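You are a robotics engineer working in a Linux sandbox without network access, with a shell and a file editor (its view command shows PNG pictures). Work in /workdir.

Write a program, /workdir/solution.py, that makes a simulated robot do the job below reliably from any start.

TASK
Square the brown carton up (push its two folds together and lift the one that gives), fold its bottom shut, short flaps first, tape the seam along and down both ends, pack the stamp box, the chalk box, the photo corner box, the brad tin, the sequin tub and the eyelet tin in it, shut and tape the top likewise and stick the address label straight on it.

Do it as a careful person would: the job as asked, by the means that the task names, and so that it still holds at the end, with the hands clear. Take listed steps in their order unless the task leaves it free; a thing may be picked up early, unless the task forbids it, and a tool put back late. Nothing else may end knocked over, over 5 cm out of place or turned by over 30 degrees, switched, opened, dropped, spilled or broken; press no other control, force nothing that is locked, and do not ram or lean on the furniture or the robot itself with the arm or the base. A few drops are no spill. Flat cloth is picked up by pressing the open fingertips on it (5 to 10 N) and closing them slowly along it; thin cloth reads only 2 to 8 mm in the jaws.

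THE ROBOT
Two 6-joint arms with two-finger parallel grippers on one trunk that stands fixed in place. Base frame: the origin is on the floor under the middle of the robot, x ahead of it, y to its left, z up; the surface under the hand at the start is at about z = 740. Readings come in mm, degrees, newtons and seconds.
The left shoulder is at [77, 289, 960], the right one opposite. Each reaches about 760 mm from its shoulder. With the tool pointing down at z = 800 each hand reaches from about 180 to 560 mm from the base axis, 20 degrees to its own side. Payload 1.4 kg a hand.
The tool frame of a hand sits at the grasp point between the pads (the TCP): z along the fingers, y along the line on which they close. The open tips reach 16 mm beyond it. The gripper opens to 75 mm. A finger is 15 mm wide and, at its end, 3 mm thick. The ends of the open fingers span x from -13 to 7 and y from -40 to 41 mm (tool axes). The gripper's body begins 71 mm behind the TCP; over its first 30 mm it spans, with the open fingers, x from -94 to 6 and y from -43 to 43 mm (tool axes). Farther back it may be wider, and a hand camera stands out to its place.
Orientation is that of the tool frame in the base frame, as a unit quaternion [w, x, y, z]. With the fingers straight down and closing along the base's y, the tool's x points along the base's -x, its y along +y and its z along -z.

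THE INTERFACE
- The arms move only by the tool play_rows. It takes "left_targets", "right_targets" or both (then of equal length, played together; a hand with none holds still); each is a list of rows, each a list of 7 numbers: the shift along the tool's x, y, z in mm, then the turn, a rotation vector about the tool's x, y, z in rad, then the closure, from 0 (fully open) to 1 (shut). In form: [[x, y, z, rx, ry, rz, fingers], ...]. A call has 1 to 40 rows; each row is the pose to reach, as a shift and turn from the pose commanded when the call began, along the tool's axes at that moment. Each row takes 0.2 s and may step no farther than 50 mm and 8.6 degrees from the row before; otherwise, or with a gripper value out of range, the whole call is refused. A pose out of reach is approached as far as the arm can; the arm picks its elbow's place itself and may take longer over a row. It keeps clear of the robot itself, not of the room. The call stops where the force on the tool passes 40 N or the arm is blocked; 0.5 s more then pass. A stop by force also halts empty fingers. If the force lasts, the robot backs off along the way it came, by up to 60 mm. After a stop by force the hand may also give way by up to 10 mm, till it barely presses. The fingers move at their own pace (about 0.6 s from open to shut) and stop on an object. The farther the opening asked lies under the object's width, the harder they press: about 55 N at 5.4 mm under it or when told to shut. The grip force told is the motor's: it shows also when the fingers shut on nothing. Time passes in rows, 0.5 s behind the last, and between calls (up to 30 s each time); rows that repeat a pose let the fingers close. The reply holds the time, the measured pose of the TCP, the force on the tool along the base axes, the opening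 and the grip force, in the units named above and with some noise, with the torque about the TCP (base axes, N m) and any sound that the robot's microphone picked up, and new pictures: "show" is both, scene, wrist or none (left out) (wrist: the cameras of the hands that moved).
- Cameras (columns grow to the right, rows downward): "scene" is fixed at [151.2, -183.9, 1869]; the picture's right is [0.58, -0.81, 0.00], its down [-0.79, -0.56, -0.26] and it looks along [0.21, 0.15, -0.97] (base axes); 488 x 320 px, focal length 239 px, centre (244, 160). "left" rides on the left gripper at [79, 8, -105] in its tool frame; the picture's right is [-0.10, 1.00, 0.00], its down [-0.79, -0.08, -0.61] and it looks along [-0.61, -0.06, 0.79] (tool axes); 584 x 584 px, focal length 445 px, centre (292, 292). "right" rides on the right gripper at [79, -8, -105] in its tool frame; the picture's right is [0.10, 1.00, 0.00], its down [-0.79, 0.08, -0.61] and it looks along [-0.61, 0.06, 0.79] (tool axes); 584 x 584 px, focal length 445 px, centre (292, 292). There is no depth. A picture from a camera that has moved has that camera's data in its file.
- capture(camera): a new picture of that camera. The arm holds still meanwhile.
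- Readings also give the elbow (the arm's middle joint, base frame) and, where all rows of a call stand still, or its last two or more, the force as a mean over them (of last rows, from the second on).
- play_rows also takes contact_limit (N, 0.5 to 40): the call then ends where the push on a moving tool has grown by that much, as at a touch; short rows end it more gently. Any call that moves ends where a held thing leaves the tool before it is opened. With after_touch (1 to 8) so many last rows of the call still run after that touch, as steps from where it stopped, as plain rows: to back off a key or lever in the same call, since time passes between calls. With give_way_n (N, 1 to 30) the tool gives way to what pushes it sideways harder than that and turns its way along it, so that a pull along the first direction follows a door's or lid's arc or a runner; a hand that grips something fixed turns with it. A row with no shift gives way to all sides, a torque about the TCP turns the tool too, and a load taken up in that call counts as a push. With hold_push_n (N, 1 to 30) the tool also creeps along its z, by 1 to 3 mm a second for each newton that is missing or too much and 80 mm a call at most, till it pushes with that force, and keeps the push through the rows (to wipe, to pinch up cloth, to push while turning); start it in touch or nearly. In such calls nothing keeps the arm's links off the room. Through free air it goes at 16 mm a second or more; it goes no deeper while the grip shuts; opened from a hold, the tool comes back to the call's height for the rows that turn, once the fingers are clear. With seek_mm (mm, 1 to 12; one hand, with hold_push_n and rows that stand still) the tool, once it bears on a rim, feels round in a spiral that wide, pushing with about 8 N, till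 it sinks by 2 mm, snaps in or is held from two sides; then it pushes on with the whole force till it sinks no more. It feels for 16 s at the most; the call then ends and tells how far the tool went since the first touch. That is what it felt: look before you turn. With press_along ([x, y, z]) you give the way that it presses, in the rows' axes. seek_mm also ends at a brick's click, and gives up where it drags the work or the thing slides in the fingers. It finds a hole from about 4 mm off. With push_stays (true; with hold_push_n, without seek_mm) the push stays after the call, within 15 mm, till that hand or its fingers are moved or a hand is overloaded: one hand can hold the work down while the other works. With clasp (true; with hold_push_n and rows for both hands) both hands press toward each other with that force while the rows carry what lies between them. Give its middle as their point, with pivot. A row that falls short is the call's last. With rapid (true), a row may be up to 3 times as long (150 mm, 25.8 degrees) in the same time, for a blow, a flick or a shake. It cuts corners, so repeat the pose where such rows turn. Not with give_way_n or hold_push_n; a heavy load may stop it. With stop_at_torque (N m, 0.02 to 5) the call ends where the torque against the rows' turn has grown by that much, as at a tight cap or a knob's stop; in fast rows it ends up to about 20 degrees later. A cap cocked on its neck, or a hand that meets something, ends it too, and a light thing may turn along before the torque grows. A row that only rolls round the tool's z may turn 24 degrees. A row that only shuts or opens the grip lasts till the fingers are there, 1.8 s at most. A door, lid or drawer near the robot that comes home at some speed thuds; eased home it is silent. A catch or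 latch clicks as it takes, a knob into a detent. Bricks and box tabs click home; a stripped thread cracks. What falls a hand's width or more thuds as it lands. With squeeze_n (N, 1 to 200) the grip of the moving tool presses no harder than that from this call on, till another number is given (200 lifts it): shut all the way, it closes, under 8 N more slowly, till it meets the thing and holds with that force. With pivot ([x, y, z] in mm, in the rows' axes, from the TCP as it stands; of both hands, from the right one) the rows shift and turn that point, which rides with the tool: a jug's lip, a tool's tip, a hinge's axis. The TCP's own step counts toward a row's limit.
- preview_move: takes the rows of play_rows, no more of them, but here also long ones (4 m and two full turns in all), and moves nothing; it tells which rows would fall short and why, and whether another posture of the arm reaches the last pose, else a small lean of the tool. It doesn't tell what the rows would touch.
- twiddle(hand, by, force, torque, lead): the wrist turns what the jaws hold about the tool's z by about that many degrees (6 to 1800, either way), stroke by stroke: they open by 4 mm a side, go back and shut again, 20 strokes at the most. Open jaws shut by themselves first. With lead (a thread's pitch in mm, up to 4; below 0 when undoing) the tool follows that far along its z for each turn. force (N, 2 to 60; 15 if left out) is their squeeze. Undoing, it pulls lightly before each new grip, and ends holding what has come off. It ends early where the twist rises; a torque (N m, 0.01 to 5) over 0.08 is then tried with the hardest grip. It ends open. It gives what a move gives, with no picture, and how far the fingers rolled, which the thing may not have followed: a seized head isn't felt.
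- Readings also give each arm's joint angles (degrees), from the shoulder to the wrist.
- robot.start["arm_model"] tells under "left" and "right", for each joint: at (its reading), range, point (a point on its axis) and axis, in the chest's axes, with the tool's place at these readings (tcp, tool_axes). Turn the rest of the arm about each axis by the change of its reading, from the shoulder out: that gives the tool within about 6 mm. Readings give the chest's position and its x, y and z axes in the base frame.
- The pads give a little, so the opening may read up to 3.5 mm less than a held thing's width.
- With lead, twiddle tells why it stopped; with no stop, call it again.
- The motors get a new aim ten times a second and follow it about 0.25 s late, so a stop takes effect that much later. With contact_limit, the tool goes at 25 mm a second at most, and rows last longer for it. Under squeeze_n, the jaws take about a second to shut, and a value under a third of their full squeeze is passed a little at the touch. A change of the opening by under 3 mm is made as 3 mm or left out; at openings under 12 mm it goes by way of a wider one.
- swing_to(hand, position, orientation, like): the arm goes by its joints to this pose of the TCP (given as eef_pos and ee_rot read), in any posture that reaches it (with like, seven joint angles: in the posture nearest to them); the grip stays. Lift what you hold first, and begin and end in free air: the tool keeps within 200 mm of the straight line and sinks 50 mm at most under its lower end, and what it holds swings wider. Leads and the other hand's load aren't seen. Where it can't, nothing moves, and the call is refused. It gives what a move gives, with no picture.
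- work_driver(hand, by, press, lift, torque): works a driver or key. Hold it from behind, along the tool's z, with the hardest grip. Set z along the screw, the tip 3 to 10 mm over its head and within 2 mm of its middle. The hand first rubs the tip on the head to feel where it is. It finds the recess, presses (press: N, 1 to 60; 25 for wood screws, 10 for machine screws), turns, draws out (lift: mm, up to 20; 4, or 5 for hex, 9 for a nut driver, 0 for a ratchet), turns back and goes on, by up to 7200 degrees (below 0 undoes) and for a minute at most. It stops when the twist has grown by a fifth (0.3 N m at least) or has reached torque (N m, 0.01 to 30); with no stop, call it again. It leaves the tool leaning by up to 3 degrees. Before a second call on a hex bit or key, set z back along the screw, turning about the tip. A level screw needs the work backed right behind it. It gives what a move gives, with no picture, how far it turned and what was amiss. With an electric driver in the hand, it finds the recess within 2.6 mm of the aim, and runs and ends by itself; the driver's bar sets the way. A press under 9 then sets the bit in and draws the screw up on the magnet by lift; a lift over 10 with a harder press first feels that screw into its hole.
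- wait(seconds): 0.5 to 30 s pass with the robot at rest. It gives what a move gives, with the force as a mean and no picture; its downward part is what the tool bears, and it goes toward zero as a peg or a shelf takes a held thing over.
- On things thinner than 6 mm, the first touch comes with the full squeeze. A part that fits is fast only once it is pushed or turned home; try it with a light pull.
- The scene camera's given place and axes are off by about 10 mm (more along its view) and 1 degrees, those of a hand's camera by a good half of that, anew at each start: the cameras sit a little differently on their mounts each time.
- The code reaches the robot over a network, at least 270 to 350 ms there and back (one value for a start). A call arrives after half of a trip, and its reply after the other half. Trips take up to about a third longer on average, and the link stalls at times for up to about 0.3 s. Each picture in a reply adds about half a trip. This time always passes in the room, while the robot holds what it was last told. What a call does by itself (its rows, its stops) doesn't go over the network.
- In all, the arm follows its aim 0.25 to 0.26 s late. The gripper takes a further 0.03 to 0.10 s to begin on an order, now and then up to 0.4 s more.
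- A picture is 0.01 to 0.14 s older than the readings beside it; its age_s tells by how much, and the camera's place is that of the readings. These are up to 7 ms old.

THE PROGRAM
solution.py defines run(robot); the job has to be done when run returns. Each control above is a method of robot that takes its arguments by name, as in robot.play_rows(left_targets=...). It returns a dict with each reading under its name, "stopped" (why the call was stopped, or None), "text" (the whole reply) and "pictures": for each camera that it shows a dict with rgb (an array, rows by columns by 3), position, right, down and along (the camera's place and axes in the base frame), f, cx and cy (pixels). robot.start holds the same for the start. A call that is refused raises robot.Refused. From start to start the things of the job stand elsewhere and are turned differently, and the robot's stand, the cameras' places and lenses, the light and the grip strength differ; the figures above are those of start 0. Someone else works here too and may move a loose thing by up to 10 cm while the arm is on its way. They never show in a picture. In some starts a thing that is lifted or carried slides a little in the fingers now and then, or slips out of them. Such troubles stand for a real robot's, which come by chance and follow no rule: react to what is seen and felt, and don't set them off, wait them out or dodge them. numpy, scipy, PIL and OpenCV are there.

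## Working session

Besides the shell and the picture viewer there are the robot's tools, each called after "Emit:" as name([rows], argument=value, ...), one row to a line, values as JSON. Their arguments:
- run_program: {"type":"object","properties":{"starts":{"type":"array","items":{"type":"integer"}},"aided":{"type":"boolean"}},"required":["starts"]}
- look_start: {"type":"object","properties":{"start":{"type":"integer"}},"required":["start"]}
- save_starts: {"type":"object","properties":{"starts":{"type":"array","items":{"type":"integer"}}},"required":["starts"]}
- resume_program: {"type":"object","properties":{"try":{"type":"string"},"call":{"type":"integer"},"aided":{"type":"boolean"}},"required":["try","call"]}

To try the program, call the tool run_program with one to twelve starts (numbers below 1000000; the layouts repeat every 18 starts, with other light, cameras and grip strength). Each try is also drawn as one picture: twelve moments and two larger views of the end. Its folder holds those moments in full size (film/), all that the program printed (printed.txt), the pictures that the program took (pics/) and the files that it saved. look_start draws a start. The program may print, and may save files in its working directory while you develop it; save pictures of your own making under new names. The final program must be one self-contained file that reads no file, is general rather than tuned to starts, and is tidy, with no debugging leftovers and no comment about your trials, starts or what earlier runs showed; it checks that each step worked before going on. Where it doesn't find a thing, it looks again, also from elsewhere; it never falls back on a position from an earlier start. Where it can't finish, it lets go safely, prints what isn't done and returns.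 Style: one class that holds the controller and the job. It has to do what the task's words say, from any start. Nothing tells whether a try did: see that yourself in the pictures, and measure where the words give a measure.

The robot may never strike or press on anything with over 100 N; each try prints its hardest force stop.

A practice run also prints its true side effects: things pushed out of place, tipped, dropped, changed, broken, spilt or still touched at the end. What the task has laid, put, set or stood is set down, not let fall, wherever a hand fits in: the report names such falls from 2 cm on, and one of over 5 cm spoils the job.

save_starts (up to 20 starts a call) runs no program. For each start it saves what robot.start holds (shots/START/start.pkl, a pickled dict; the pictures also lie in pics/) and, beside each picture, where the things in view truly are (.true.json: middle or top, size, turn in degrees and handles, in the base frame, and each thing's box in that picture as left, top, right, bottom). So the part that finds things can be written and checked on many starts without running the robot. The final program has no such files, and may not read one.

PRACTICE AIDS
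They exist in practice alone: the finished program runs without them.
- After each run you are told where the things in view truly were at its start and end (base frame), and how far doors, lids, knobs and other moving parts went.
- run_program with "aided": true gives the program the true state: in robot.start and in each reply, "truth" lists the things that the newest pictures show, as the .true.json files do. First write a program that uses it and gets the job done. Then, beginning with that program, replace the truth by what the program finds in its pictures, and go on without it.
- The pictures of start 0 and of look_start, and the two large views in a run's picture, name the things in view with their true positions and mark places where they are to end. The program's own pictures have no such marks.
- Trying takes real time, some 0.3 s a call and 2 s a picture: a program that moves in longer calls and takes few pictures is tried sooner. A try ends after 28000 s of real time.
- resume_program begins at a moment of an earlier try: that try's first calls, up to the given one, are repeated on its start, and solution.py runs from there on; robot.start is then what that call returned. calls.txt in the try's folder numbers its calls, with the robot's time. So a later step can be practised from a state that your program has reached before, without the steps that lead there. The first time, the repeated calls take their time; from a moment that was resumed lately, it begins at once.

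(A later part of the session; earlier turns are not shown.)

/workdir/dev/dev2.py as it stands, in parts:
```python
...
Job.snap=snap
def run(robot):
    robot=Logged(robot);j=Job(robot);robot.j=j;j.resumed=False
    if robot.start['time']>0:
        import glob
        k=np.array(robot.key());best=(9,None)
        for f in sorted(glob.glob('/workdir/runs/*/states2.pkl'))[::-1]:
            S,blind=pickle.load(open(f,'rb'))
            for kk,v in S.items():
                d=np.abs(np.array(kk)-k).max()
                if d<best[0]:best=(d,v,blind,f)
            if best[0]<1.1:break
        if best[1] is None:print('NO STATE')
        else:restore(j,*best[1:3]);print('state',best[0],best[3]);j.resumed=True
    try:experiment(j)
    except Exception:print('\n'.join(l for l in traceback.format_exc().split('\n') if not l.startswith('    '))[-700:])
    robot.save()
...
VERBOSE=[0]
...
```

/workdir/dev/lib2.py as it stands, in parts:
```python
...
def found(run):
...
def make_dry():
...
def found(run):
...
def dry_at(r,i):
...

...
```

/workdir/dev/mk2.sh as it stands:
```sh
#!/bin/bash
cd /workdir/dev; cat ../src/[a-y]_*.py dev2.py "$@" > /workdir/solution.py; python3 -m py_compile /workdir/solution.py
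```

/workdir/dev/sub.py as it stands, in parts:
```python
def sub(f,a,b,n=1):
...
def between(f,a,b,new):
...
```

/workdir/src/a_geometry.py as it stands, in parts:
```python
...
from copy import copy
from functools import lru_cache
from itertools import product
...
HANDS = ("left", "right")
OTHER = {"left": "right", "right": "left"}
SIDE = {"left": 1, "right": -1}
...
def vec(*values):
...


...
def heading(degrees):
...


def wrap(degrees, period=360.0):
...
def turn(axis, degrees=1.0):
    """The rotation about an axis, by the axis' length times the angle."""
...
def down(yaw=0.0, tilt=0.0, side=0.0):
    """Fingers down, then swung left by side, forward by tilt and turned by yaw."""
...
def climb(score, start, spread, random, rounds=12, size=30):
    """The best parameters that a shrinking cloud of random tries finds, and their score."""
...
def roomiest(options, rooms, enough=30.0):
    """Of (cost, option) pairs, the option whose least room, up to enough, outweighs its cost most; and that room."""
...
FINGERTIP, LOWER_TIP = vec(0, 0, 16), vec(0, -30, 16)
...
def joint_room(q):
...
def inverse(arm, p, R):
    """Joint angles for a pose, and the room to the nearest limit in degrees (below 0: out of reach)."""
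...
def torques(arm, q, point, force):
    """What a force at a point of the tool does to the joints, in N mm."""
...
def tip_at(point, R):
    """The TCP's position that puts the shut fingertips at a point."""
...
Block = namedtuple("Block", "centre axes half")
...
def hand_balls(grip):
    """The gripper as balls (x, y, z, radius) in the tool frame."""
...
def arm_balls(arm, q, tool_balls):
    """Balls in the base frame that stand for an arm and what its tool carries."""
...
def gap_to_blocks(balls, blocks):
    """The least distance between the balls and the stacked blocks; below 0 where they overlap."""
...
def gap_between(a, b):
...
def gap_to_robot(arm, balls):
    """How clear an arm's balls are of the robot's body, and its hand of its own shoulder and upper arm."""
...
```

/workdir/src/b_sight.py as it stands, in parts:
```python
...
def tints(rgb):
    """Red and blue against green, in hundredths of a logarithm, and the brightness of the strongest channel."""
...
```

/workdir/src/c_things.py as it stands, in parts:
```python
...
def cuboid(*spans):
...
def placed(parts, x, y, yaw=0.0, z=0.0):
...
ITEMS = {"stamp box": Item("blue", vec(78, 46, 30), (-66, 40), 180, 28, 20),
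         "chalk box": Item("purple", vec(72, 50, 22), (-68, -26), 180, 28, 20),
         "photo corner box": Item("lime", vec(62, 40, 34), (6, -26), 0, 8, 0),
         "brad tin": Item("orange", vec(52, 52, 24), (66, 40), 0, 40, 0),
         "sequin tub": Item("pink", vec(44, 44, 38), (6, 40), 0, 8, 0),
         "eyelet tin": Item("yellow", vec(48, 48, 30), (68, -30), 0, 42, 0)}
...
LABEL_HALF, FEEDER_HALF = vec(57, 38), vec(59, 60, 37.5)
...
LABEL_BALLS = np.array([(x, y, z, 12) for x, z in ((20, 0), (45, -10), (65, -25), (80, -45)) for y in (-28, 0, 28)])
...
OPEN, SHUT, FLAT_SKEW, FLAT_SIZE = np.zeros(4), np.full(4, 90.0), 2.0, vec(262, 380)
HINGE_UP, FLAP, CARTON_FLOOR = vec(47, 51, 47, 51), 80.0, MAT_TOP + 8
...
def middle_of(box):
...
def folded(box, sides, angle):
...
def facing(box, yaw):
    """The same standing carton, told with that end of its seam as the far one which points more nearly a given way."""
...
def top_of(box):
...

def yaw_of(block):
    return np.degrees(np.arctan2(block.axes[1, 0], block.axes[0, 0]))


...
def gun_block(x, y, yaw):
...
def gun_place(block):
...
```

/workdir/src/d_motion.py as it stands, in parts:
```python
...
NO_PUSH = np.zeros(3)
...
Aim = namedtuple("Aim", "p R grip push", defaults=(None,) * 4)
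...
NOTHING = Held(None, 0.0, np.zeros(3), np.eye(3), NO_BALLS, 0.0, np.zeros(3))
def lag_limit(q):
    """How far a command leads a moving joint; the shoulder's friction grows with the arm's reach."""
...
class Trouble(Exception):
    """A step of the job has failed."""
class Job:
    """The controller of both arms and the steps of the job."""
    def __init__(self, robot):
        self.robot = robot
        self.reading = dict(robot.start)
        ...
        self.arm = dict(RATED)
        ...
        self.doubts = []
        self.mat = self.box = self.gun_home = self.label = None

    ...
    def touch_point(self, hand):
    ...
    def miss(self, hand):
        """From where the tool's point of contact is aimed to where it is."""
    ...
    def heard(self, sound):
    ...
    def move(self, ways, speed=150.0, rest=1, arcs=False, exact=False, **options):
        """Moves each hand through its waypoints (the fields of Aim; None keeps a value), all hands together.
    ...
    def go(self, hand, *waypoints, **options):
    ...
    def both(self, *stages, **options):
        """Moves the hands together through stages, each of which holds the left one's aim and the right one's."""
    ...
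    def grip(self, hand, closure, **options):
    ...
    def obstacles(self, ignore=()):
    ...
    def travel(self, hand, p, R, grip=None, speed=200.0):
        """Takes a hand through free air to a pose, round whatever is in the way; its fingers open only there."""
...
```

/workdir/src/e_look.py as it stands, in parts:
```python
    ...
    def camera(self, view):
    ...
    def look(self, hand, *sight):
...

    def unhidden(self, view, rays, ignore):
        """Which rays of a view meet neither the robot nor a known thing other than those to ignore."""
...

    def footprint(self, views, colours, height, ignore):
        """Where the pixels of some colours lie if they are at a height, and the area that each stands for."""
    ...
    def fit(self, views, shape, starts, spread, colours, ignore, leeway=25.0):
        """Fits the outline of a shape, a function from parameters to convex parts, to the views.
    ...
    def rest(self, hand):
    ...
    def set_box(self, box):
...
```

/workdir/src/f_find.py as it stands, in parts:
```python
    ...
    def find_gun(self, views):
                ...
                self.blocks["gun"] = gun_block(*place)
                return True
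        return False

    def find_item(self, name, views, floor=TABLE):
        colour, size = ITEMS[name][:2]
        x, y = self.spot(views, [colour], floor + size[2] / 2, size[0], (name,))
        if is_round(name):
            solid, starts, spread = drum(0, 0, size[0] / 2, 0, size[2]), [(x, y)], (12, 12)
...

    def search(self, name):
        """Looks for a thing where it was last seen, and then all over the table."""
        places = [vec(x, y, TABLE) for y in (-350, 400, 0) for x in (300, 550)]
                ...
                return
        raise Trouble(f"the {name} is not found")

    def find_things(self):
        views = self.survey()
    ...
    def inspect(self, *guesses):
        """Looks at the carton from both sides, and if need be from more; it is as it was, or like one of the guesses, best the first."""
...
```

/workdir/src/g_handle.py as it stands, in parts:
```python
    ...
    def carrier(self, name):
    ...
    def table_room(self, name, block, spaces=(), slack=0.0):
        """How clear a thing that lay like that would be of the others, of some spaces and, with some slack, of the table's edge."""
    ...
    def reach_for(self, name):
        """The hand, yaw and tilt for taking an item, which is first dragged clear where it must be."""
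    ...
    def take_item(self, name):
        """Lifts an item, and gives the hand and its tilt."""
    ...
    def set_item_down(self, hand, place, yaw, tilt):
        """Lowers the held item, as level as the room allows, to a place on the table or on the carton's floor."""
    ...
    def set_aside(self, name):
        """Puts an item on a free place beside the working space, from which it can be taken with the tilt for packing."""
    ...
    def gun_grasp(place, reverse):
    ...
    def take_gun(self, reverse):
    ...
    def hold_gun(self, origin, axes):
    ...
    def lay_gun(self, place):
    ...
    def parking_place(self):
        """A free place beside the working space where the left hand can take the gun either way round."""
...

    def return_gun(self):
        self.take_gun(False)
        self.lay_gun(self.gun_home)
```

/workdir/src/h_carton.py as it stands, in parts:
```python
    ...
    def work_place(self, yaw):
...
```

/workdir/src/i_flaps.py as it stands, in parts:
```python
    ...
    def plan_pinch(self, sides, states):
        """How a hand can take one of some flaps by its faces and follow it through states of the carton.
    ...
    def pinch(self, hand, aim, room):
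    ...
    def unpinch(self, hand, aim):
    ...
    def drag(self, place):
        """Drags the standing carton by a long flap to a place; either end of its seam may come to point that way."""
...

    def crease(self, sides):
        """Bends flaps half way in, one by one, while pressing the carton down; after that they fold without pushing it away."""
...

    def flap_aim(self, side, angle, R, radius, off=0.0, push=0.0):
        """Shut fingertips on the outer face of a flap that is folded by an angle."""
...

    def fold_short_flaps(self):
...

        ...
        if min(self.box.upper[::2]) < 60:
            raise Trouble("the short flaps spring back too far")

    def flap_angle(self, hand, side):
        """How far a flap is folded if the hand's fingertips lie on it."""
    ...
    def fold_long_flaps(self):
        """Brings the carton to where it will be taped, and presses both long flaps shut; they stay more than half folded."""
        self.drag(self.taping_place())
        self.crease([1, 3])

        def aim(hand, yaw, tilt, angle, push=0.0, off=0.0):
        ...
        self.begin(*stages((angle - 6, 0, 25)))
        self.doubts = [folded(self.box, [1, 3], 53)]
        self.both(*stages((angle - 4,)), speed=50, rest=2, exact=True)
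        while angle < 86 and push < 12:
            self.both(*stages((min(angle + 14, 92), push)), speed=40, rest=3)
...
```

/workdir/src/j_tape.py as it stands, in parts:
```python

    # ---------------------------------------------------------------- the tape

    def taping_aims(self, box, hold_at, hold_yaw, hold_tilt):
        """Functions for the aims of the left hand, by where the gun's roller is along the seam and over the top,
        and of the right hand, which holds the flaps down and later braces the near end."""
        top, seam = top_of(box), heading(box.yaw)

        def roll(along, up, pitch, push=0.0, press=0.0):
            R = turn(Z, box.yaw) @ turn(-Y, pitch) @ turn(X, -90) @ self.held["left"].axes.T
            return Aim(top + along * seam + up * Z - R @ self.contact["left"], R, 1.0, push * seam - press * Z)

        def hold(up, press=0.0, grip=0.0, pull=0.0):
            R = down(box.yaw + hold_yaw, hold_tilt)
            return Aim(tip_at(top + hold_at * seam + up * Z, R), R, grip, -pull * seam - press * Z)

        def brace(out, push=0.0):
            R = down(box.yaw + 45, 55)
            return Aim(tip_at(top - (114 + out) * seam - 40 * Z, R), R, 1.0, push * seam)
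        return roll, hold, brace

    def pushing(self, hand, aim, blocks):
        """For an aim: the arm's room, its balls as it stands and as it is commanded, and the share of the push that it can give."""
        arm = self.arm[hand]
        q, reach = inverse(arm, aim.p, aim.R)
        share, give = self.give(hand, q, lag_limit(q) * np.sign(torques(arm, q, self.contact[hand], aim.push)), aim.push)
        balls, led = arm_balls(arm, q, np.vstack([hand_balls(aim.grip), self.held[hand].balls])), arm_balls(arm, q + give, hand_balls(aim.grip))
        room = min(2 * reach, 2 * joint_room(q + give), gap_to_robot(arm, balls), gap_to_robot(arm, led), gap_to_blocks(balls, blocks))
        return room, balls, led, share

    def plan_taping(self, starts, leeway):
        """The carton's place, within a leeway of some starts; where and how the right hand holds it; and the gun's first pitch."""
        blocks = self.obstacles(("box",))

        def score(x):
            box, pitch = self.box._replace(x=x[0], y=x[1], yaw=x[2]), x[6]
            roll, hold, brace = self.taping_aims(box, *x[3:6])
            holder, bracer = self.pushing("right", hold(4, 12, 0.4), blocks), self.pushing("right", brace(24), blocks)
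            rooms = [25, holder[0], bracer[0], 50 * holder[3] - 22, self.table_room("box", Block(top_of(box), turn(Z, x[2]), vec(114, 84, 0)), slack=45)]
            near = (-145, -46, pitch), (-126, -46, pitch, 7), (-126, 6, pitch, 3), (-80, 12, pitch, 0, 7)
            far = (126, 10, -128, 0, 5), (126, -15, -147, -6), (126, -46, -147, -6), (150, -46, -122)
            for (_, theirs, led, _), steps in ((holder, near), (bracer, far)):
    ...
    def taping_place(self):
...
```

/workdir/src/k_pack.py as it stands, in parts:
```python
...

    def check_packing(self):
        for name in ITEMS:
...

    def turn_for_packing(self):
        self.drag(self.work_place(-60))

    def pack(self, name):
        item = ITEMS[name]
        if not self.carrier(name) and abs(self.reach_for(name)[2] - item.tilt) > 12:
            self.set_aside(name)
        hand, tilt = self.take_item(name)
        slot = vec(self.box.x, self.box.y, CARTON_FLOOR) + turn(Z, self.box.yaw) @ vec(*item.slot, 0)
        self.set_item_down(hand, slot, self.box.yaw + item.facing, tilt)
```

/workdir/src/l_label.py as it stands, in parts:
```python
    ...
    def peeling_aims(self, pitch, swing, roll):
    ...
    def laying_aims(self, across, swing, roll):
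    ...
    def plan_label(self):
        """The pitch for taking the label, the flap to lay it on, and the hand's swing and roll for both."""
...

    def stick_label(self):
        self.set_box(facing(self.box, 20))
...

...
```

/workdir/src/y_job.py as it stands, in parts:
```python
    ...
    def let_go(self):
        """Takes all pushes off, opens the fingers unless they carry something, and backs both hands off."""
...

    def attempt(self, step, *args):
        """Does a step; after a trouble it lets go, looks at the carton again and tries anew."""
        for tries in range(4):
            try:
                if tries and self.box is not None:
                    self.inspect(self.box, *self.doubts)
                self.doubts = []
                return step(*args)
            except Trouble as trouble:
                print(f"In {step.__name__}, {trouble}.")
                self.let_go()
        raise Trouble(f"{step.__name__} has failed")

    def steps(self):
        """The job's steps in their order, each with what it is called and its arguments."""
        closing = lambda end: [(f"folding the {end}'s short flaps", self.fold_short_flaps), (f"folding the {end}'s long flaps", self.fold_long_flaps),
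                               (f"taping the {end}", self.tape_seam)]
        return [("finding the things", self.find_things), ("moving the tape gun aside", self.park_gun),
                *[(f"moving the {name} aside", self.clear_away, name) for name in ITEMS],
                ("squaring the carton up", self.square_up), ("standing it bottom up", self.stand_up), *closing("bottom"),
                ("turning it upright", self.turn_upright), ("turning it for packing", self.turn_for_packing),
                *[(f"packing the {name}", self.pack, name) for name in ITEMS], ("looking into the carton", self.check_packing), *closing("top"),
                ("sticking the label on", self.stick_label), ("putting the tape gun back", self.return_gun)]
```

```bash
cd /workdir/dev; cat > /tmp/ed.py <<'E'
exec(open('sub.py').read())
open('/workdir/src/j_tape.py','w').write('''
    # ---------------------------------------------------------------- the tape

    def roller_aim(self, box, along, up, pitch, push=0.0, press=0.0):
        """The left hand's aim, by where the gun's roller is along a carton's seam and over its top."""
        seam, R = heading(box.yaw), turn(Z, box.yaw) @ turn(-Y, pitch) @ turn(X, -90) @ self.held["left"].axes.T
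        return Aim(top_of(box) + along * seam + up * Z - R @ self.contact["left"], R, 1.0, push * seam - press * Z)

    @staticmethod
    def holding_aim(box, along, yaw, tilt, up, press=0.0, grip=0.4):
        """The right hand's aim for holding both long flaps down, and with them the carton."""
        R = down(box.yaw + yaw, tilt)
        return Aim(tip_at(top_of(box) + along * heading(box.yaw) + up * Z, R), R, grip, -press * Z)

    @staticmethod
    def bracing_aim(box, out, push=0.0):
        """The right hand's aim for bracing the near end."""
        seam, R = heading(box.yaw), down(box.yaw + 45, 55)
        return Aim(tip_at(top_of(box) - (114 + out) * seam - 40 * Z, R), R, 1.0, push * seam)

    def pushing(self, hand, aim, blocks):
        """For an aim: the arm's room, its balls as it stands and as it is commanded, and the share of the push that it can give."""
        arm = self.arm[hand]
        q, reach = inverse(arm, aim.p, aim.R)
        share, give = self.give(hand, q, lag_limit(q) * np.sign(torques(arm, q, self.contact[hand], aim.push)), aim.push)
        balls, led = arm_balls(arm, q, np.vstack([hand_balls(aim.grip), self.held[hand].balls])), arm_balls(arm, q + give, hand_balls(aim.grip))
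        room = min(2 * reach, 2 * joint_room(q + give), gap_to_robot(arm, balls), gap_to_robot(arm, led), gap_to_blocks(balls, blocks))
        return room, balls, led, share

    def plan_taping(self, starts, leeway):
        """The carton's place, within a leeway of some starts; where and how the right hand holds it; and the gun's first pitch."""
        blocks = self.obstacles(("box",))

        def score(x):
            box, pitch = self.box._replace(x=x[0], y=x[1], yaw=x[2]), x[6]
            holder, bracer = (self.pushing("right", aim, blocks) for aim in (self.holding_aim(box, *x[3:6], 4, 17), self.bracing_aim(box, 24)))
            rooms = [25, holder[0], bracer[0], 50 * holder[3] - 22, self.table_room("box", Block(top_of(box), turn(Z, x[2]), vec(114, 84, 0)), slack=45)]
            near = (-145, -46, pitch), (-126, -46, pitch, 6), (-126, 6, pitch, 3), (-80, 12, pitch, 0, 7)
            far = (120, 10, -147, 0, 5), (126, -15, -147, -6), (126, -52, -147, -6), (150, -50, -122)
            for (_, theirs, led, _), steps in ((holder, near), (bracer, far)):
                for room, balls, own, _ in (self.pushing("left", self.roller_aim(box, *step), blocks) for step in steps):
                    rooms += [room, gap_between(balls, theirs) - 10, gap_between(own, led) - 45]
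            awkward = np.maximum([abs(x[4]) - 55, x[3] - 80, 15 - x[3], x[5] - 62, -88 - pitch, pitch + 70], 0).sum()
            return min(rooms) - awkward - 0.03 * (x[3] + np.linalg.norm(x[:3] - self.work_place(22)))
        spread = (leeway, 1.5 * leeway, 0.4 * leeway, 20, 12, 8, 6)
        best, room = max((climb(score, (*start, 45, 45, 50, -80), spread, self.random, 18, 25) for start in starts), key=lambda found: found[1])
        if room < -10:
            raise Trouble("there is no room for taping")
        return best

    def choose_taping_place(self):
        twin = copy(self)
        twin.held, twin.contact, twin.blocks = dict(self.held), dict(self.contact), dict(self.blocks)
        twin.hold_gun(vec(-25, 0, -9), down(180).T)
        self.taping_place = twin.plan_taping([self.work_place(yaw) + shift for yaw, shift in ((20, 0), (32, 40 * X), (36, 50 * Y))], 22)[:3]

    def roller(self):
        """Where the gun's roller is: along and across the seam, and over the carton's top."""
        return (self.touch_point("left") - top_of(self.box)) @ turn(Z, self.box.yaw)

    def roll(self, free, along, up, *how, helper=None):
        """Rolls the gun a step on; what the roller misses in the free directions is made up in the next step."""
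        aim = self.roller_aim(self.box, along, up, *how)
        ways = {"left": [aim._replace(p=aim.p + turn(Z, self.box.yaw) @ (free * self.steering))]}
        self.move({**ways, "right": [helper]} if helper else ways, speed=35, rest=2)
        self.steering = np.clip(free * (self.steering + 0.8 * (vec(along, 0, up) - self.roller())), -25, 25)
        if self.heard("snap") and along < 124:
            print("The tape has torn.")

    def follow_near_end(self, push):
        """Notes how far the roller has pushed the carton along."""
        x, y, _ = self.box[:3] + (self.roller()[0] + 126 - 0.7 * push) * heading(self.box.yaw)
        self.set_box(self.box._replace(x=x, y=y, upper=SHUT))

    def tape_near_end(self):
        """Holds the flaps shut, sticks the tape's end on the near wall and rolls it up and over the edge."""
        *_, along, yaw, tilt, pitch = self.plan_taping([self.box[:3]], 0)
        hold = partial(self.holding_aim, self.box, along, yaw, tilt)
        self.steering = np.zeros(3)
        self.travel("left", *self.roller_aim(self.box, -145, -46, pitch)[:3])
        self.travel("right", *hold(75, 0, 0.0)[:3])
        self.go("right", hold(40, 2, 0.0), hold(20, 7, 0.0), hold(10, 9, 0.0), hold(4, 11), hold(4, 17), speed=60, rest=4)
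        if self.miss("right")[2] > 3:
            raise Trouble("the flaps do not go down")
        self.go("left", self.roller_aim(self.box, -136, -46, pitch), speed=40, rest=3, exact=True)
        self.roll(Y + Z, -130, -46, pitch)
        for push in (3, 5, 7, 9):
            self.roll(Y, -124, -46, pitch, push)
            if self.heard("rip"):
                break
        self.follow_near_end(push)
        for up in (-32, -18, -6):
            self.roll(Y, -123, up, pitch, 5)
        if self.roller()[2] < -6:
            self.follow_near_end(5)
        for up in (4, 10, 16, 22):
            self.roll(Y, -121, up, pitch, 2.5)
            if self.roller()[0] > -116 and self.roller()[2] > 4:
                break
        self.roll(Y, -105, 12, pitch, 1, 5, helper=hold(4, 12))
        self.roll(X + Y, -80, 12, pitch, 0, 7, helper=hold(4, 8))
        self.go("right", hold(4, 5), hold(10), hold(110), speed=60, rest=3)
        self.rest("right")

    def tape_top(self):
        """Rolls along the seam, leaning the gun ever farther so that its blade clears the far edge, till the roller drops over it."""
        for along in range(-60, 81, 20):
            self.roll(X + Y, along, 12, np.interp(along, (-60, 80), (-92, -142)), 0, 7)
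        self.travel("right", *self.bracing_aim(self.box, 22)[:3])
        for along in (94, 104, 110, 116, 121, 126, 131, 136):
            self.roll(X + Y, along, 10, -147, 0, 4.5)
            if self.roller()[2] < 2:
                return

    def tape_far_end(self):
        """Rolls down the far wall against the right hand's brace, and tips the blade into the tape."""
        brace = partial(self.bracing_aim, self.box)
        self.steering = np.zeros(3)
        self.roll(Y, 126, -10, -147, -3, helper=brace(0, 3))
        self.roll(Y + Z, 124, -12, -147, -6.5, helper=brace(0, 6.5))
        for up in (-24, -38, -52):
            self.roll(Y + Z, 124, up, -147, -6.5)
        self.roll(Y + Z, 124, -54, -147, -3.5, helper=brace(0, 3.5))
        for pitch in range(-142, -100, 5):
            self.roll(Y, 124, -54, pitch, -3.5)
            if self.heard("snap"):
                break
        self.both(*[(self.roller_aim(self.box, 124 + out, -50, pitch), brace(out)) for out in (0, 25)], speed=60)

    def bare_length(self):
        """How much of the seam, and of the walls for 40 mm under its ends, is seen to be without tape."""
        way = np.r_[-154:-120:4, -106:107:4, 122:155:4]
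        down_wall, R = np.maximum(np.abs(way) - 114, 0), turn(Z, self.box.yaw)
        points = top_of(self.box) + np.outer(np.clip(way, -114, 114), R[:, 0]) - np.outer(down_wall, Z)
        normals = np.where(down_wall[:, None] > 0, np.outer(np.sign(way), R[:, 0]), Z)
        sights = [("right", points[0], 300, self.box.yaw + 20, 50), ("left", points[-1], 280, self.box.yaw - 125, 40)]
        views, contrast = [self.look(*sight) for sight in sights], np.full(len(way), -np.inf)
        for view in views:
            a, b, c, d = (self.tint_at(view, points + across * R[:, 1], normals) for across in (-42, -8, 8, 42))
            contrast = np.fmax(contrast, np.minimum(b, c) - np.fmin(a, d))
        return 4 * np.sum(np.isfinite(contrast) & (contrast < 12))

    def tape_seam(self):
        self.take_gun(True)
        self.tape_near_end()
        self.tape_top()
        self.tape_far_end()
        self.rest("right")
        self.lay_gun(self.parking_place())
        self.inspect()
        if self.bare_length() > 4:
            raise Trouble("the tape has a gap")
''')
sub('a_geometry.py','import lru_cache','import lru_cache, partial')
sub('j_tape.py','''        if self.heard("snap") and along < 124:
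            print("The tape has torn.")
''','')
sub('e_look.py','''    def unhidden(''','''    def tint_at(self, view, points, normals):
        """The strength of the tint at some points of surfaces; nan where the view does not show them."""
        eye, axes = self.camera(view)
        (f, cx, cy), seen = view.lens, (points - eye) @ axes
        where = (seen[:, :2] / seen[:, 2:] * f + [cx - 0.5, cy - 0.5]).T[::-1]
        red, blue, _ = tints(view.rgb)
        strength = np.where(self.blind[view.hand], np.nan, np.hypot(red - self.cast[view.hand][0], blue - self.cast[view.hand][1]))
        rays = (points - eye) / np.linalg.norm(seen, axis=1)[:, None]
        shown = ((rays * normals).sum(axis=1) < -0.2) & self.unhidden(view, rays, ("box", "leaflet", "gun", "feeder", *ITEMS)) & (seen[:, 2] > 0)
        return np.where(shown, ndimage.map_coordinates(strength, where, order=0, cval=np.nan), np.nan)

    def unhidden(''')
between('i_flaps.py','    def crease(','    def flap_aim(','''    def plan_crease(self, box, side):
        return self.plan_pinch([side], [folded(box, [side], angle) for angle in np.linspace(box.upper[side], 42, 7)])

    def crease(self, sides):
        """Bends flaps half way in, one by one, while pressing the carton down; after that they fold without pushing it away."""
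        fresh = [side for side in sides if self.box.upper[side] < 8]
        for side in fresh:
            hand, aim, room = self.plan_crease(self.box, side)
            self.pinch(hand, aim, room)
            self.set_box(folded(self.box, [side], 18))
            self.go(hand, *[aim(number, 1.0, 0, 7) for number in range(7)], speed=60, rest=3)
            if self.miss(hand)[2] > 8:
                self.go(hand, aim(6, 1.0, 0, 12), rest=3)
            self.go(hand, aim(4, 1.0, 0, 3), aim(2), speed=60)
            self.unpinch(hand, aim(2, 0.5, 60))
        if fresh:
            self.inspect()
        if min(self.box.upper[sides]) < 8:
            raise Trouble("a flap has not taken its crease")

''')
sub('i_flaps.py','''        self.drag(self.taping_place())
        self.crease([1, 3])
''','''        x, y, yaw = self.taping_place
        there = facing(self.box, yaw)._replace(x=x, y=y, yaw=yaw)
        if any(there.upper[side] < 8 and self.plan_crease(there, side)[2] < 12 for side in (1, 3)):
            self.drag(self.work_place(10))
            self.crease([1, 3])
        self.drag(self.taping_place)
        self.crease([1, 3])
''')
sub('i_flaps.py','''            raise Trouble("the short flaps spring back too far")
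''','''            raise Trouble("the short flaps spring back too far")
        self.choose_taping_place()
''')
sub('d_motion.py','self.mat = self.box = self.gun_home = self.label = None','self.mat = self.box = self.gun_home = self.label = self.taping_place = None\n        self.steering = np.zeros(3)')
E
python3 /tmp/ed.py; cat t2.py; sed -n 60,98p lib2.py
```

```text
exec(open('lib2.py').read())
J=[(r,found(int(r))) for r in sys.argv[3:]];make_dry();a,b=int(sys.argv[1]),int(sys.argv[2])
Job.pinch.__globals__['DRY']=1;_w=Job.width;Job.width=lambda j,h:max(_w(j,h),3)
def srch(j,n):pass
Job.search=srch
_pt=Job.plan_taping
def pt(j,s,l):
    _c=climb;R=[]
    def c(*a):r=_c(*a);R.append(r[1]);return r
    globals()['climb']=c
    try:x=_pt(j,s,l)
    finally:globals()['climb']=_c
    if l:NOTE.append(f'tape{x.round()} r{max(R):.0f}'.replace('.','').replace('  ',' '))
    return x
Job.plan_taping=pt
for nm in('shift_item','set_aside'):
    def w(f,nm=nm):
        def g(j,n):NOTE.append(nm[:5]+':'+n[:2]);return f(j,n)
        return g
    setattr(Job,nm,w(getattr(Job,nm)))
_pl=Job.plan_label
def pl(j):o=_pl(j);NOTE.append(f'label{o}');return o
Job.plan_label=pl
for r,j in J:
    NOTE=[];t0=time.time()
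    for i,(tag,f,*args) in enumerate(j.steps()):
        if i==0:continue
        fn=f'cache/dry{r}_{i}.pkl'
        if i<a:continue
        if i==a and a>1:
            st,rd,cmd,q=pickle.load(open(fn,'rb'));j.__dict__.update(rich(pickle.loads(st)));j.reading=rd;j.robot.r=dict(rd);j.robot.cmd=cmd;j.robot.q=q
        pickle.dump((dump(j),{k:v for k,v in j.reading.items() if k not in('pictures','arm_model')},j.robot.cmd,j.robot.q),open(fn,'wb'))
        if i>b:break
        AUD.clear()
        try:f(*args);e=''
        except Trouble as x:e=' TROUBLE '+str(x)
        low={k[:5]:round(v) for k,v in AUD.items() if v<(1 if k=='joint' else 4 if k in ITEMS or k in('gun','feeder') else 8) and not(args and k==args[0]) and not(k=='gun' and 'gun' in f.__name__+tag or k=='gun' and 'tap' in tag) and not(k=='feeder' and 'label' in tag)}
        if low or e:NOTE.append(f"<{i} {f.__name__[:12]} {low or ''}{e}>".replace("'",''))
        if e:break
    print(r,*NOTE,f"{j.reading['time']:.0f}s cpu{time.time()-t0:.0f}",flush=True)
    j=job_at(run,33);f=f'/workdir/dev/cache/{run}.pkl';os.makedirs('/workdir/dev/cache',exist_ok=True)
    if not os.path.exists(f):
        k=job_at(run,33);L,S,blind=loadrun(run);V=views_of(run)[:16];k.arm=dict(RATED);k.blocks={'table':k.blocks['table']}
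        k.mount=rich(pickle.loads(L['views'][15][2]))['mount'];k.calibrate(V)
        print([k.find(n,V) for n in('leaflet','feeder','gun',*ITEMS)]);k.gun_home=gun_place(k.blocks['gun']);pickle.dump(dump(k),open(f,'wb'))
    j.__dict__.update(rich(pickle.loads(pickle.load(open(f,'rb')))));return j
AUD={};TRACE=[]
def make_dry():
    Job.snap=lambda j,h:None;Job.find=lambda j,n,v:True;Job.miss=lambda j,h:np.zeros(3);Job.heard=lambda j,s:True
    Job.touch_point=lambda j,h:j.aim[h].p+j.aim[h].R@j.contact[h]
    def insp(j,*g):
        g=g[0] if g else j.box
        for h in HANDS:
            if not j.held[h].name:j.face(h,middle_of(g),430,-SIDE[h]*50,55)
        j.set_box(g)
    Job.inspect=insp;Job.seize=lambda j,h,n,w,f:j.grip(h,1.0)
    play=Job.play
    def audited(j,paths,**k):
        rows={h:j.commands(h,p) for h,p in paths.items()}
        names=[n for n in j.blocks if not n.startswith(('box','table'))]
        for i in range(1,len(next(iter(rows.values())))):
            B={};C={}
            for h in HANDS:
                c,_,a=rows[h][i] if h in rows else (j.command[h],0,j.aim[h]);q,r=inverse(j.arm[h],a.p,a.R)
                B[h]=arm_balls(j.arm[h],q,np.vstack([hand_balls(a.grip),j.held[h].balls]));C[h]=arm_balls(RATED[h],c,hand_balls(a.grip))
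                if h in rows:
                    AUD['joint']=min(AUD.get('joint',99),r);AUD['robot']=min(AUD.get('robot',99),gap_to_robot(j.arm[h],B[h]))
                    for n in names:AUD[n]=min(AUD.get(n,99),gap_to_blocks(B[h],stacked([j.blocks[n]])))
            AUD['arms']=min(AUD.get('arms',99),gap_between(*B.values()));AUD['cmd']=min(AUD.get('cmd',99),gap_between(*C.values())-30)
            if TRACE and min(gap_between(*B.values()),gap_between(*C.values())-30)<8:print('   n',j.robot.n,i,round(gap_between(*B.values())),round(gap_between(*C.values())),*[(h[0],(rows[h][i][2].p).round()) for h in rows])
        return play(j,paths,**k)
    Job.play=audited
def do(j,name,*a,lim=12):
    AUD.clear();t=time.time();t0=j.reading['time']
    try:getattr(j,name)(*a);e=''
    except Trouble as x:e='TROUBLE '+str(x)
    low={k:round(v) for k,v in AUD.items() if v<(3 if k=='joint' else lim)}
    if AUD or e:print(f"  {name}{[x for x in a if isinstance(x,str)] or ''} {j.reading['time']-t0:.0f}s cpu{time.time()-t:.0f}",low or '',e)
    return not e
```

```bash
cd /workdir/dev; cat > /tmp/ed.py <<'E'
exec(open('sub.py').read())
sub('j_tape.py','''        self.take_gun(True)
        self.tape_near_end()''','''        self.doubts = [folded(self.box, [1, 3], 53)]
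        self.take_gun(True)
        self.tape_near_end()''')
sub('j_tape.py','''        blocks = self.obstacles(("box",))

''','''        blocks, homes = self.obstacles(("box",)), [gun_block(*self.gun_home)] if leeway and self.box.lower[1] > 45 else []

''')
sub('j_tape.py','''self.table_room("box", Block(top_of(box), turn(Z, x[2]), vec(114, 84, 0)), slack=45)]''','''self.table_room("box", plan_of(box), homes, 45)]''')
sub('c_things.py','''def yaw_of(block):''','''def plan_of(box):
    """The rectangle that a standing carton covers."""
    return Block(top_of(box), turn(Z, box.yaw), vec(114, 84, 0))


def within(block, points):
    """Whether points (x, y) lie over or under a block that lies flat."""
    return np.all(np.abs((points - block.centre[:2]) @ block.axes[:2, :2]) < block.half[:2], axis=-1)


def yaw_of(block):''')
between('k_pack.py','    def check_packing(',None,'''    def turn_for_packing(self):
        self.drag(self.work_place(-60))

    def look_inside(self):
        """Notes the items that are seen in the open carton and whose place is not known."""
        for hand in HANDS:
            self.rest(OTHER[hand])
            view = self.look(hand, middle_of(self.box), 320, -SIDE[hand] * 45, 80)
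            for name, item in ITEMS.items():
                points, areas = self.footprint([view], [item.colour], CARTON_FLOOR + item.size[2], ("box", *ITEMS))
                inside = within(plan_of(self.box), points)
                if name not in self.blocks and areas[inside].sum() > 500:
                    centre = vec(*np.median(points[inside], axis=0), CARTON_FLOOR + item.size[2] / 2)
                    self.blocks[name] = Block(centre, turn(Z, self.box.yaw), item.size / 2)

    def pack(self, name):
        item = ITEMS[name]
        if name not in self.blocks and not self.carrier(name):
            self.look_inside()
        if name in self.blocks and within(plan_of(self.box), self.blocks[name].centre[:2]):
            return
        if not self.carrier(name) and abs(self.reach_for(name)[2] - item.tilt) > 12:
            self.set_aside(name)
        hand, tilt = self.take_item(name)
        slot = vec(self.box.x, self.box.y, CARTON_FLOOR) + turn(Z, self.box.yaw) @ vec(*item.slot, 0)
        self.set_item_down(hand, slot, self.box.yaw + item.facing, tilt)

    def check_packing(self):
        """Packs once more what is not seen in the carton but somewhere else."""
        for name in filter(self.carrier, ITEMS):
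            self.pack(name)
        for name in ITEMS:
            self.blocks.pop(name, None)
        self.look_inside()
        for name in [name for name in ITEMS if name not in self.blocks]:
            if self.look_for(name):
                self.pack(name)
        for name in ITEMS:
            self.blocks.pop(name, None)
''')
sub('f_find.py','''    def search(self, name):
        """Looks for a thing where it was last seen, and then all over the table."""''','''    def look_for(self, name):
        """Whether a thing is found where it was last seen, or else anywhere on the table."""''')
sub('f_find.py','''                return
        raise Trouble(f"the {name} is not found")
''','''                return True
        return False

    def search(self, name):
        if not self.look_for(name):
            raise Trouble(f"the {name} is not found")
''')
between('l_label.py','    def stick_label(',None,'''    def find_laid_label(self):
        """The label's place on the carton's top, or None."""
        top, sheet = top_of(self.box), cuboid(*np.outer(LABEL_HALF, (-1, 1)), (0,))
        starts = [(*(top + across * heading(self.box.yaw + 90))[:2], self.box.yaw) for across in (-37, 37)]
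        views = [self.look("left", top, 300, -50, 65)]
        place, quality = self.fit(views, lambda at: placed([sheet], *at, top[2]), starts, (15, 15, 8), ["paper"], ("box",), 60)
        return place if quality > 0.5 else None

    def lay_label(self):
        """Peels the label off the feeder, drapes it along a flap and lets it go while the left hand holds its other end down."""
        self.set_box(facing(self.box, 20))
        self.rest("right")
        if self.find_laid_label() is not None:
            return
        self.rest("left")
        if not self.carrier("label"):
            self.search("feeder")
        pitch, across, *hold = self.plan_label()
        peel, lay = self.peeling_aims(pitch, *hold), self.laying_aims(across, *hold)
        if not self.carrier("label"):
            self.travel("right", *peel(-45, 0, 0.4)[:3])
            self.go("right", peel(-28, 0, 0.4), speed=60, rest=3, exact=True)
            self.go("right", peel(-5, 0, 0.4), speed=40, rest=3, exact=True)
            self.grip("right", 1.0, squeeze_n=200)
            self.go("right", peel(-15, 15), peel(-42, 50), peel(-65, 100), speed=30, rest=3)
            axes = self.aim["right"].R.T @ turn(Z, self.label[2]) @ turn(Y, pitch)
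            self.hold("right", "label", FINGERTIP, axes, LABEL_BALLS, 0.0, np.zeros(3))
        self.travel("right", *lay(-35, 110)[:3])
        self.held["right"] = NOTHING
        self.go("right", lay(-30, 75), speed=50, rest=3, exact=True)
        self.go("right", lay(-26, 55), lay(-33, 35), lay(-39, 18), lay(-40, 7), speed=40, rest=2)
        self.dab(top_of(self.box) + turn(Z, self.box.yaw) @ vec(35, across, 0))
        self.go("right", lay(-40, 9, 0.85), rest=4)
        self.go("right", lay(-60, 8, 0.85), lay(-80, 10, 0.85), lay(-100, 30, 0.85), speed=30, rest=2)
        self.rest("right")
        self.go("left", Aim(push=NO_PUSH), Aim(self.aim["left"].p + 40 * Z), speed=100)

    def dab(self, point):
        """Presses the left fingertips on a point of the carton's top."""
        room = self.room("left", 0.8, ("box",))
        aim = lambda lean, up, press=0.0: Aim(tip_at(point + up * Z, down(*lean)), down(*lean), 0.8, -press * Z)
        options = [(0.1 * abs(yaw + 40) + 0.2 * abs(tilt - 30), (yaw, tilt)) for yaw in range(-100, 41, 10) for tilt in range(0, 56, 5)]
        lean = roomiest(options, lambda lean: (room(*aim(lean, up)) for up in (0, 30)), 45)[0]
        self.travel("left", *aim(lean, 30)[:3])
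        self.go("left", aim(lean, 4), aim(lean, 0, 5), speed=50, rest=3, exact=True)

    def stick_label(self):
        self.lay_label()
        place = self.find_laid_label()
        if place is None:
            raise Trouble("the label is not on the carton")
        for point in placed([cuboid((42, 0, -42), (-20, 20), (0,))], *place, top_of(self.box)[2])[0]:
            self.dab(point)
            self.go("left", Aim(push=NO_PUSH), Aim(self.aim["left"].p + 35 * Z), speed=100)
        if abs(wrap(place[2] - self.box.yaw, 180)) > 6:
            print("The label is not straight.")
''')
between('g_handle.py','    def return_gun(',None,'''    def return_gun(self):
        """Lays the gun where it was found, or as near to that as there is room."""
        self.take_gun(False)
        room = self.room("left", 0.2, ("table",), True)

        def rooms(place):
            yield from (room(p + up * Z, R) for p, R in [self.gun_grasp(place, False)] for up in (0, 70))
            yield self.table_room("gun", gun_block(*place), slack=30) + 8
        shifts = cuboid(range(-20, 21, 10), range(-20, 21, 10), (-5, 0, 5))
        self.lay_gun(roomiest([(0.2 * np.linalg.norm(shift * [1, 1, 3]), self.gun_home + shift) for shift in shifts], rooms, 15)[0])
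''')
between('y_job.py','    def attempt(',None,'''    def attempt(self, step, *args):
        """Does a step, and tells whether it worked; after a trouble it lets go, looks at the carton again and tries anew."""
        for tries in range(4):
            try:
                if tries and self.doubts is not None:
                    self.inspect(self.box, *self.doubts)
                self.doubts = None if self.box is None or step in (self.stick_label, self.tidy_up) else []
                step(*args)
                return True
            except (Trouble, ValueError) as trouble:
                print(f"In {step.__name__}, {trouble}.")
                self.let_go()
        return False

    def tidy_up(self):
        """Puts down what the hands still hold, lays the tape gun back and draws both hands back."""
        for name in filter(self.carrier, ITEMS):
            self.set_aside(name)
        if self.gun_home is not None and (self.carrier("gun") or np.linalg.norm(gun_place(self.blocks["gun"]) - self.gun_home) > 30):
            self.return_gun()
        for hand in HANDS:
            self.rest(hand)

    def steps(self):
        """The job's steps in their order, each with what it is called and its arguments."""
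        closing = lambda end: [(f"folding the {end}'s short flaps", self.fold_short_flaps), (f"folding the {end}'s long flaps", self.fold_long_flaps),
                               (f"taping the {end}", self.tape_seam)]
        return [("finding the things", self.find_things), ("moving the tape gun aside", self.park_gun),
                *[(f"moving the {name} aside", self.clear_away, name) for name in ITEMS],
                ("squaring the carton up", self.square_up), ("standing it bottom up", self.stand_up), *closing("bottom"),
                ("turning it upright", self.turn_upright), ("turning it for packing", self.turn_for_packing),
                *[(f"packing the {name}", self.pack, name) for name in ITEMS], ("looking into the carton", self.check_packing), *closing("top"),
                ("sticking the label on", self.stick_label)]

    def work(self):
        undone = []
        for title, *step in self.steps():
            if undone or not self.attempt(*step):
                undone.append(title)
        if not self.attempt(self.tidy_up):
            undone.append("tidying up")
        print(f"Not done: {', '.join(undone)}." if undone else "The carton is packed, taped and labelled.")
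''')
sub('d_motion.py','''        self.doubts = []
''','''        self.doubts = None
''')
open('/workdir/src/z_run.py','w').write('''

def run(robot):
    Job(robot).work()
''')
E
python3 /tmp/ed.py
cat > gs.py <<'E'
def steps_until(j,last,verbose={}):
    for i,(tag,f,*args) in enumerate(j.steps()+[('tidy',j.tidy_up)]):
        if getattr(j,'stage',0)<=i<=last:
            j.stage=i;VERBOSE[0]=verbose.get(i,0)
            if not j.attempt(f,*args):print('FAILED',i,tag);break
            j.stage=i+1
    print('time',j.reading['time'])
E
sed -i "s/enumerate(j.steps())/enumerate(j.steps()+[('gun',j.tidy_up)])/" t2.py
python3 - <<'E'
s=open('lib2.py').read()
s=s.replace("    play=Job.play\n","""    Job.bare_length=lambda j:0*len([j.look(*s) or 0 for s in [('right',top_of(j.box)-114*heading(j.box.yaw)-40*Z,300,j.box.yaw+20,50),('left',top_of(j.box)+114*heading(j.box.yaw)-40*Z,280,j.box.yaw-125,40)]])
    Job.check_packing=lambda j:[j.blocks.pop(n) for n in ITEMS];Job.follow_near_end=lambda j,p:j.set_box(j.box._replace(upper=SHUT))
    def fl(j):
        j.nl=getattr(j,'nl',0)+1;j.look('left',top_of(j.box),300,-50,65);return vec(*top_of(j.box)[:2],j.box.yaw) if j.nl%2==0 else None
    Job.find_laid_label=fl
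    Job.roller=lambda j:(j.touch_point('left')-top_of(j.box))@turn(Z,j.box.yaw)-(20*Z if (j.touch_point('left')-top_of(j.box))@heading(j.box.yaw)>120 and j.aim['left'].push[2]<-4 else 0)
    play=Job.play
""")
open('lib2.py','w').write(s)
E
grep -n "src" lib2.py | head; export OMP_NUM_THREADS=1; (python3 t2.py 1 26 0 1 3 9 11 > /tmp/o1.txt 2>&1 &); python3 t2.py 18 18 13
```

```text
2:exec(compile(''.join(open(f).read() for f in sorted(glob.glob('/workdir/src/[a-y]_*.py'))+['/workdir/dev/dev2.py']),'ALL','exec'))
13 <18 pack  TROUBLE there is no room for the brad tin> 912s cpu1
```

```bash
cd /workdir/dev; cat > g6.py <<'E'
_roll=Job.roll
def roll(j,*a,**k):
    _roll(j,*a,**k);print(j.robot.n,a[1:3],j.roller().round(),j.steering.round(),np.round(j.reading['left_wrist_force']@turn(Z,j.box.yaw)))
Job.roll=roll
_bl=Job.bare_length
def bl(j):b=_bl(j);print('bare',b);return b
Job.bare_length=bl
def experiment(j):
    j.stage=24
    steps_until(j,26)
E
./mk2.sh gs.py g6.py; cat > u6.py <<'E'
exec(open('lib2.py').read())
j=dry_at(13,18);make_dry();print(j.box,[(n,b.centre,yaw_of(b)) for n,b in j.blocks.items() if n in ITEMS])
print(j.reach_for('brad tin'))
hand,tilt=j.take_item('brad tin');print(hand,tilt)
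_c=climb
def climb(*a):
    r=_c(*a);print(r);return r
try:j.pack('brad tin')
except Trouble as t:print(t)
E
OMP_NUM_THREADS=1 python3 u6.py
```

```text
Carton(x=np.float64(392.0), y=np.float64(12.0), yaw=np.float64(-60.0), tipped=array([[1., 0., 0.],
       [0., 1., 0.],
       [0., 0., 1.]]), skew=90.0, upper=array([0., 0., 0., 0.]), lower=array([90., 90., 90., 90.])) [('brad tin', array([ 372.3, -290.5,  752. ]), np.float64(0.0)), ('eyelet tin', array([622.1, 487.1, 755. ]), np.float64(0.0)), ('sequin tub', array([ 440., -250.,  759.]), np.float64(119.92215733474475)), ('stamp box', array([394.6,  86.5, 764. ]), np.float64(124.9059944930165)), ('chalk box', array([335.8,  57.7, 760. ]), np.float64(120.03039840880835)), ('photo corner box', array([372.9,  -7.3, 766. ]), np.float64(-59.99719407478066))]
('right', -30, 39)
right 38.99552616490879
(array([ 7.5, 34.9, 16.7,  0.1,  0. ,  0. ]), np.float64(-5.673017064349214))
(array([457.6, -27.7,  10.2,  37.8,  18.3]), np.float64(-4.3026651234446))
(array([449.8, -23.3,   5.4,  47.1,  16.1]), np.float64(8.425231994038704))
(array([445. , -30.2,   6.9,  46. ,  15.2]), np.float64(17.559194193772125))
(array([442.1, -30.3,   9.3,  42.8,  15.3]), np.float64(20.19734539880546))
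(array([436.6, -29. ,   9.4,  36.8,  14.3]), np.float64(24.169548702803944))
(array([436.6, -29. ,   9.4,  36.8,  14.3]), np.float64(25.0))
(array([436.6, -29. ,   9.4,  36.8,  14.3]), np.float64(25.0))
(array([436.6, -29. ,   9.4,  36.8,  14.3]), np.float64(25.0))
there is no room for the brad tin
```

Emit:
resume_program(try="109_start0", call=596, aided=true)

```text
start 0: the program ran to its end; ended at 2214 s after 115 calls; force stops 0; side effects: none; picture: runs/113_start0/film.png
truly, at the start (base frame, mm): stamp box middle [253.0, -226.0, 755.0], turned -111.0 degrees; brown carton inside top [291.0, 99.0, 825.0], turned -78.0 degrees; chalk box middle [398.0, -221.0, 751.0], turned -35.0 degrees; photo corner box middle [530.0, -193.0, 758.0], turned -120.0 degrees; brad tin middle [317.0, -395.0, 752.0], turned 94.0 degrees; sequin tub middle [615.0, -235.0, 759.0], turned 104.0 degrees; eyelet tin middle [593.0, 504.0, 755.0], turned -25.0 degrees; address label middle [485.0, -379.0, 815.0], turned -60.0 degrees; brown carton back bottom flap middle [280.0, -67.0, 753.0], turned to 0.0 degrees (shut 90.0, open 0.0); brown carton back wall middle [369.0, -47.0, 753.0], turned to 178.0 degrees (shut 90.0, open 0.0); brown carton left wall middle [329.0, 138.0, 750.0], turned to 2.0 degrees (shut 90.0, open 0.0); brown carton left bottom flap middle [243.0, 119.0, 750.0], turned to 0.0 degrees (shut 90.0, open 0.0); brown carton front bottom flap middle [246.0, 89.0, 743.0], turned to 0.0 degrees (shut 90.0, open 0.0); brown carton left top flap middle [414.0, 157.0, 750.0], turned to 0.0 degrees (shut 90.0, open 0.0); brown carton front top flap middle [424.0, 128.0, 743.0], turned to 0.0 degrees (shut 90.0, open 0.0); brown carton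 back top flap middle [458.0, -28.0, 753.0], turned to 0.0 degrees (shut 90.0, open 0.0)
truly, at the end (base frame, mm): address label middle [430.0, -11.0, 846.0], turned -53.0 degrees; red tape gun middle [396.0, 327.0, 769.0], turned -1.0 degrees; label feeder middle [507.0, -366.0, 777.0], turned -60.0 degrees; brown carton front top flap middle [380.0, 58.0, 845.0], turned to 90.0 degrees (shut 90.0, open 0.0); brown carton left wall middle [317.0, -43.0, 794.0], turned to 90.0 degrees (shut 90.0, open 0.0); brown carton left top flap middle [349.0, -18.0, 841.0], turned to 90.0 degrees (shut 90.0, open 0.0); brown carton back top flap middle [430.0, -7.0, 844.0], turned to 90.3 degrees (shut 90.0, open 0.0); brown carton back wall middle [455.0, -39.0, 794.0], turned to 90.0 degrees (shut 90.0, open 0.0)
truly, parts that move: brown carton back bottom flap turns from 90 (shut) to 0 (open) degrees: 0 at the start, 0 to 90 on the way, 90 at the end; brown carton back wall turns from 90 (shut) to 0 (open) degrees: 178 at the start, 87.9 to 178 on the way, 90 at the end; brown carton left wall turns from 90 (shut) to 0 (open) degrees: 2 at the start, 2 to 92.1 on the way, 90 at the end; brown carton left bottom flap turns from 90 (shut) to 0 (open) degrees: 0 at the start, 0 to 89.7 on the way, 89.7 at the end; brown carton front bottom flap turns from 90 (shut) to 0 (open) degrees: 0 at the start, 0 to 90 on the way, 90 at the end; brown carton left top flap turns from 90 (shut) to 0 (open) degrees: 0 at the start, 0 to 90 on the way, 90 at the end; brown carton front top flap turns from 90 (shut) to 0 (open) degrees: 0 at the start, -0.1 to 90.3 on the way, 90 at the end; brown carton back top flap turns from 90 (shut) to 0 (open) degrees: 0 at the start, -1.4 to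 90.3 on the way, 90.3 at the end
state 1.0 /workdir/runs/109_start0/states2.pkl
15 (-130, -46) [-130.   -1.  -47.] [-0.  1.  1.] [-4. -8. -7.]
  TEXT 16 heard: rip
16 (-124, -46) [-126.   -1.  -46.] [0. 1. 0.] [-9. -7. -7.]
  TEXT 17 heard: rip
17 (-123, -32) [-121.    1.  -34.] [-0.  1.  0.] [ -6.  -1. -11.]
  TEXT 18 heard: rip
18 (-123, -18) [-121.    1.  -21.] [-0. -0.  0.] [ -7.   1. -11.]
19 (-123, -6) [-122.   -2.   -7.] [-0.  1.  0.] [ -8.   0. -11.]
20 (-121, 4) [-98.  -0.  11.] [-0.  1. -0.] [-2.  1. -9.]
21 (-105, 12) [-89.   5.  10.] [-0. -3.  0.] [-2. -2. -5.]
  TEXT 22 heard: rip
22 (-80, 12) [-76.  -1.  10.] [-3. -2.  0.] [-3. -6.  3.]
  TEXT 25 heard: rip
25 (-60, 12) [-63.  -5.   9.] [-1.  2.  0.] [-2. -1. -2.]
  TEXT 26 heard: rip
26 (-40, 12) [-43.  -0.  10.] [1. 2. 0.] [-3.  6.  2.]
  TEXT 27 heard: rip, rip
27 (-20, 12) [-18.  -1.   9.] [-0.  2.  0.] [-4.  6.  2.]
  TEXT 28 heard: rip
28 (0, 12) [ 0. -2.  9.] [-0.  4.  0.] [-4.  5.  1.]
  TEXT 29 heard: rip
29 (20, 12) [21. -0.  9.] [-1.  4.  0.] [-6.  5.  2.]
30 (40, 12) [38. -0.  9.] [1. 4. 0.] [-8.  4.  3.]
  TEXT 31 heard: rip, rip
31 (60, 12) [61.  1.  8.] [0. 4. 0.] [-8.  4.  4.]
32 (80, 12) [75.  1.  8.] [4. 3. 0.] [-9.  4.  5.]
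  TEXT 34 heard: rip
34 (94, 10) [94.  1.  7.] [4. 2. 0.] [-10.   5.   2.]
  TEXT 35 heard: rip
35 (104, 10) [105.   0.   7.] [3. 2. 0.] [-11.   5.   3.]
36 (110, 10) [109.   0.   7.] [4. 2. 0.] [-11.   5.   3.]
37 (116, 10) [134.   4. -23.] [-10.  -1.   0.] [-5.  4. -2.]
38 (126, -10) [126.   4. -25.] [-0. -3.  0.] [-7.  7. -3.]
  TEXT 39 heard: rip
39 (124, -12) [124.   3. -24.] [-0. -5.  9.] [-3.  8.  0.]
40 (124, -24) [124.  -2. -26.] [-0. -4. 11.] [-3.  8. -1.]
41 (124, -38) [124.  -3. -35.] [ 0. -2.  9.] [ 7. -1.  0.]
  TEXT 42 heard: rip, snap, rip
42 (124, -52) [123.  -1. -54.] [ 0. -0. 10.] [ 5. -0.  0.]
43 (124, -54) [125.  -3. -54.] [-0.  2. 10.] [ 3. -1. -1.]
44 (124, -54) [125.   2. -62.] [-0.  0.  0.] [13. -5. -8.]
45 (124, -54) [124.  -0. -62.] [-0.  0.  0.] [12. -5. -9.]
  TEXT 46 heard: snap
46 (124, -54) [125.   1. -62.] [-0. -1.  0.] [12. -5. -8.]
  [57] box [404.  27.  38.  90.] [90. 90. 90. 90.] q0.98 err[-1.3  1.6  0. ] -0.4 W90/90 B-/90/-/- T90/90/90/90
bare 4
tape_seam 0-61
stick_label 61-103
tidy_up 103-115
time 2214.1
```

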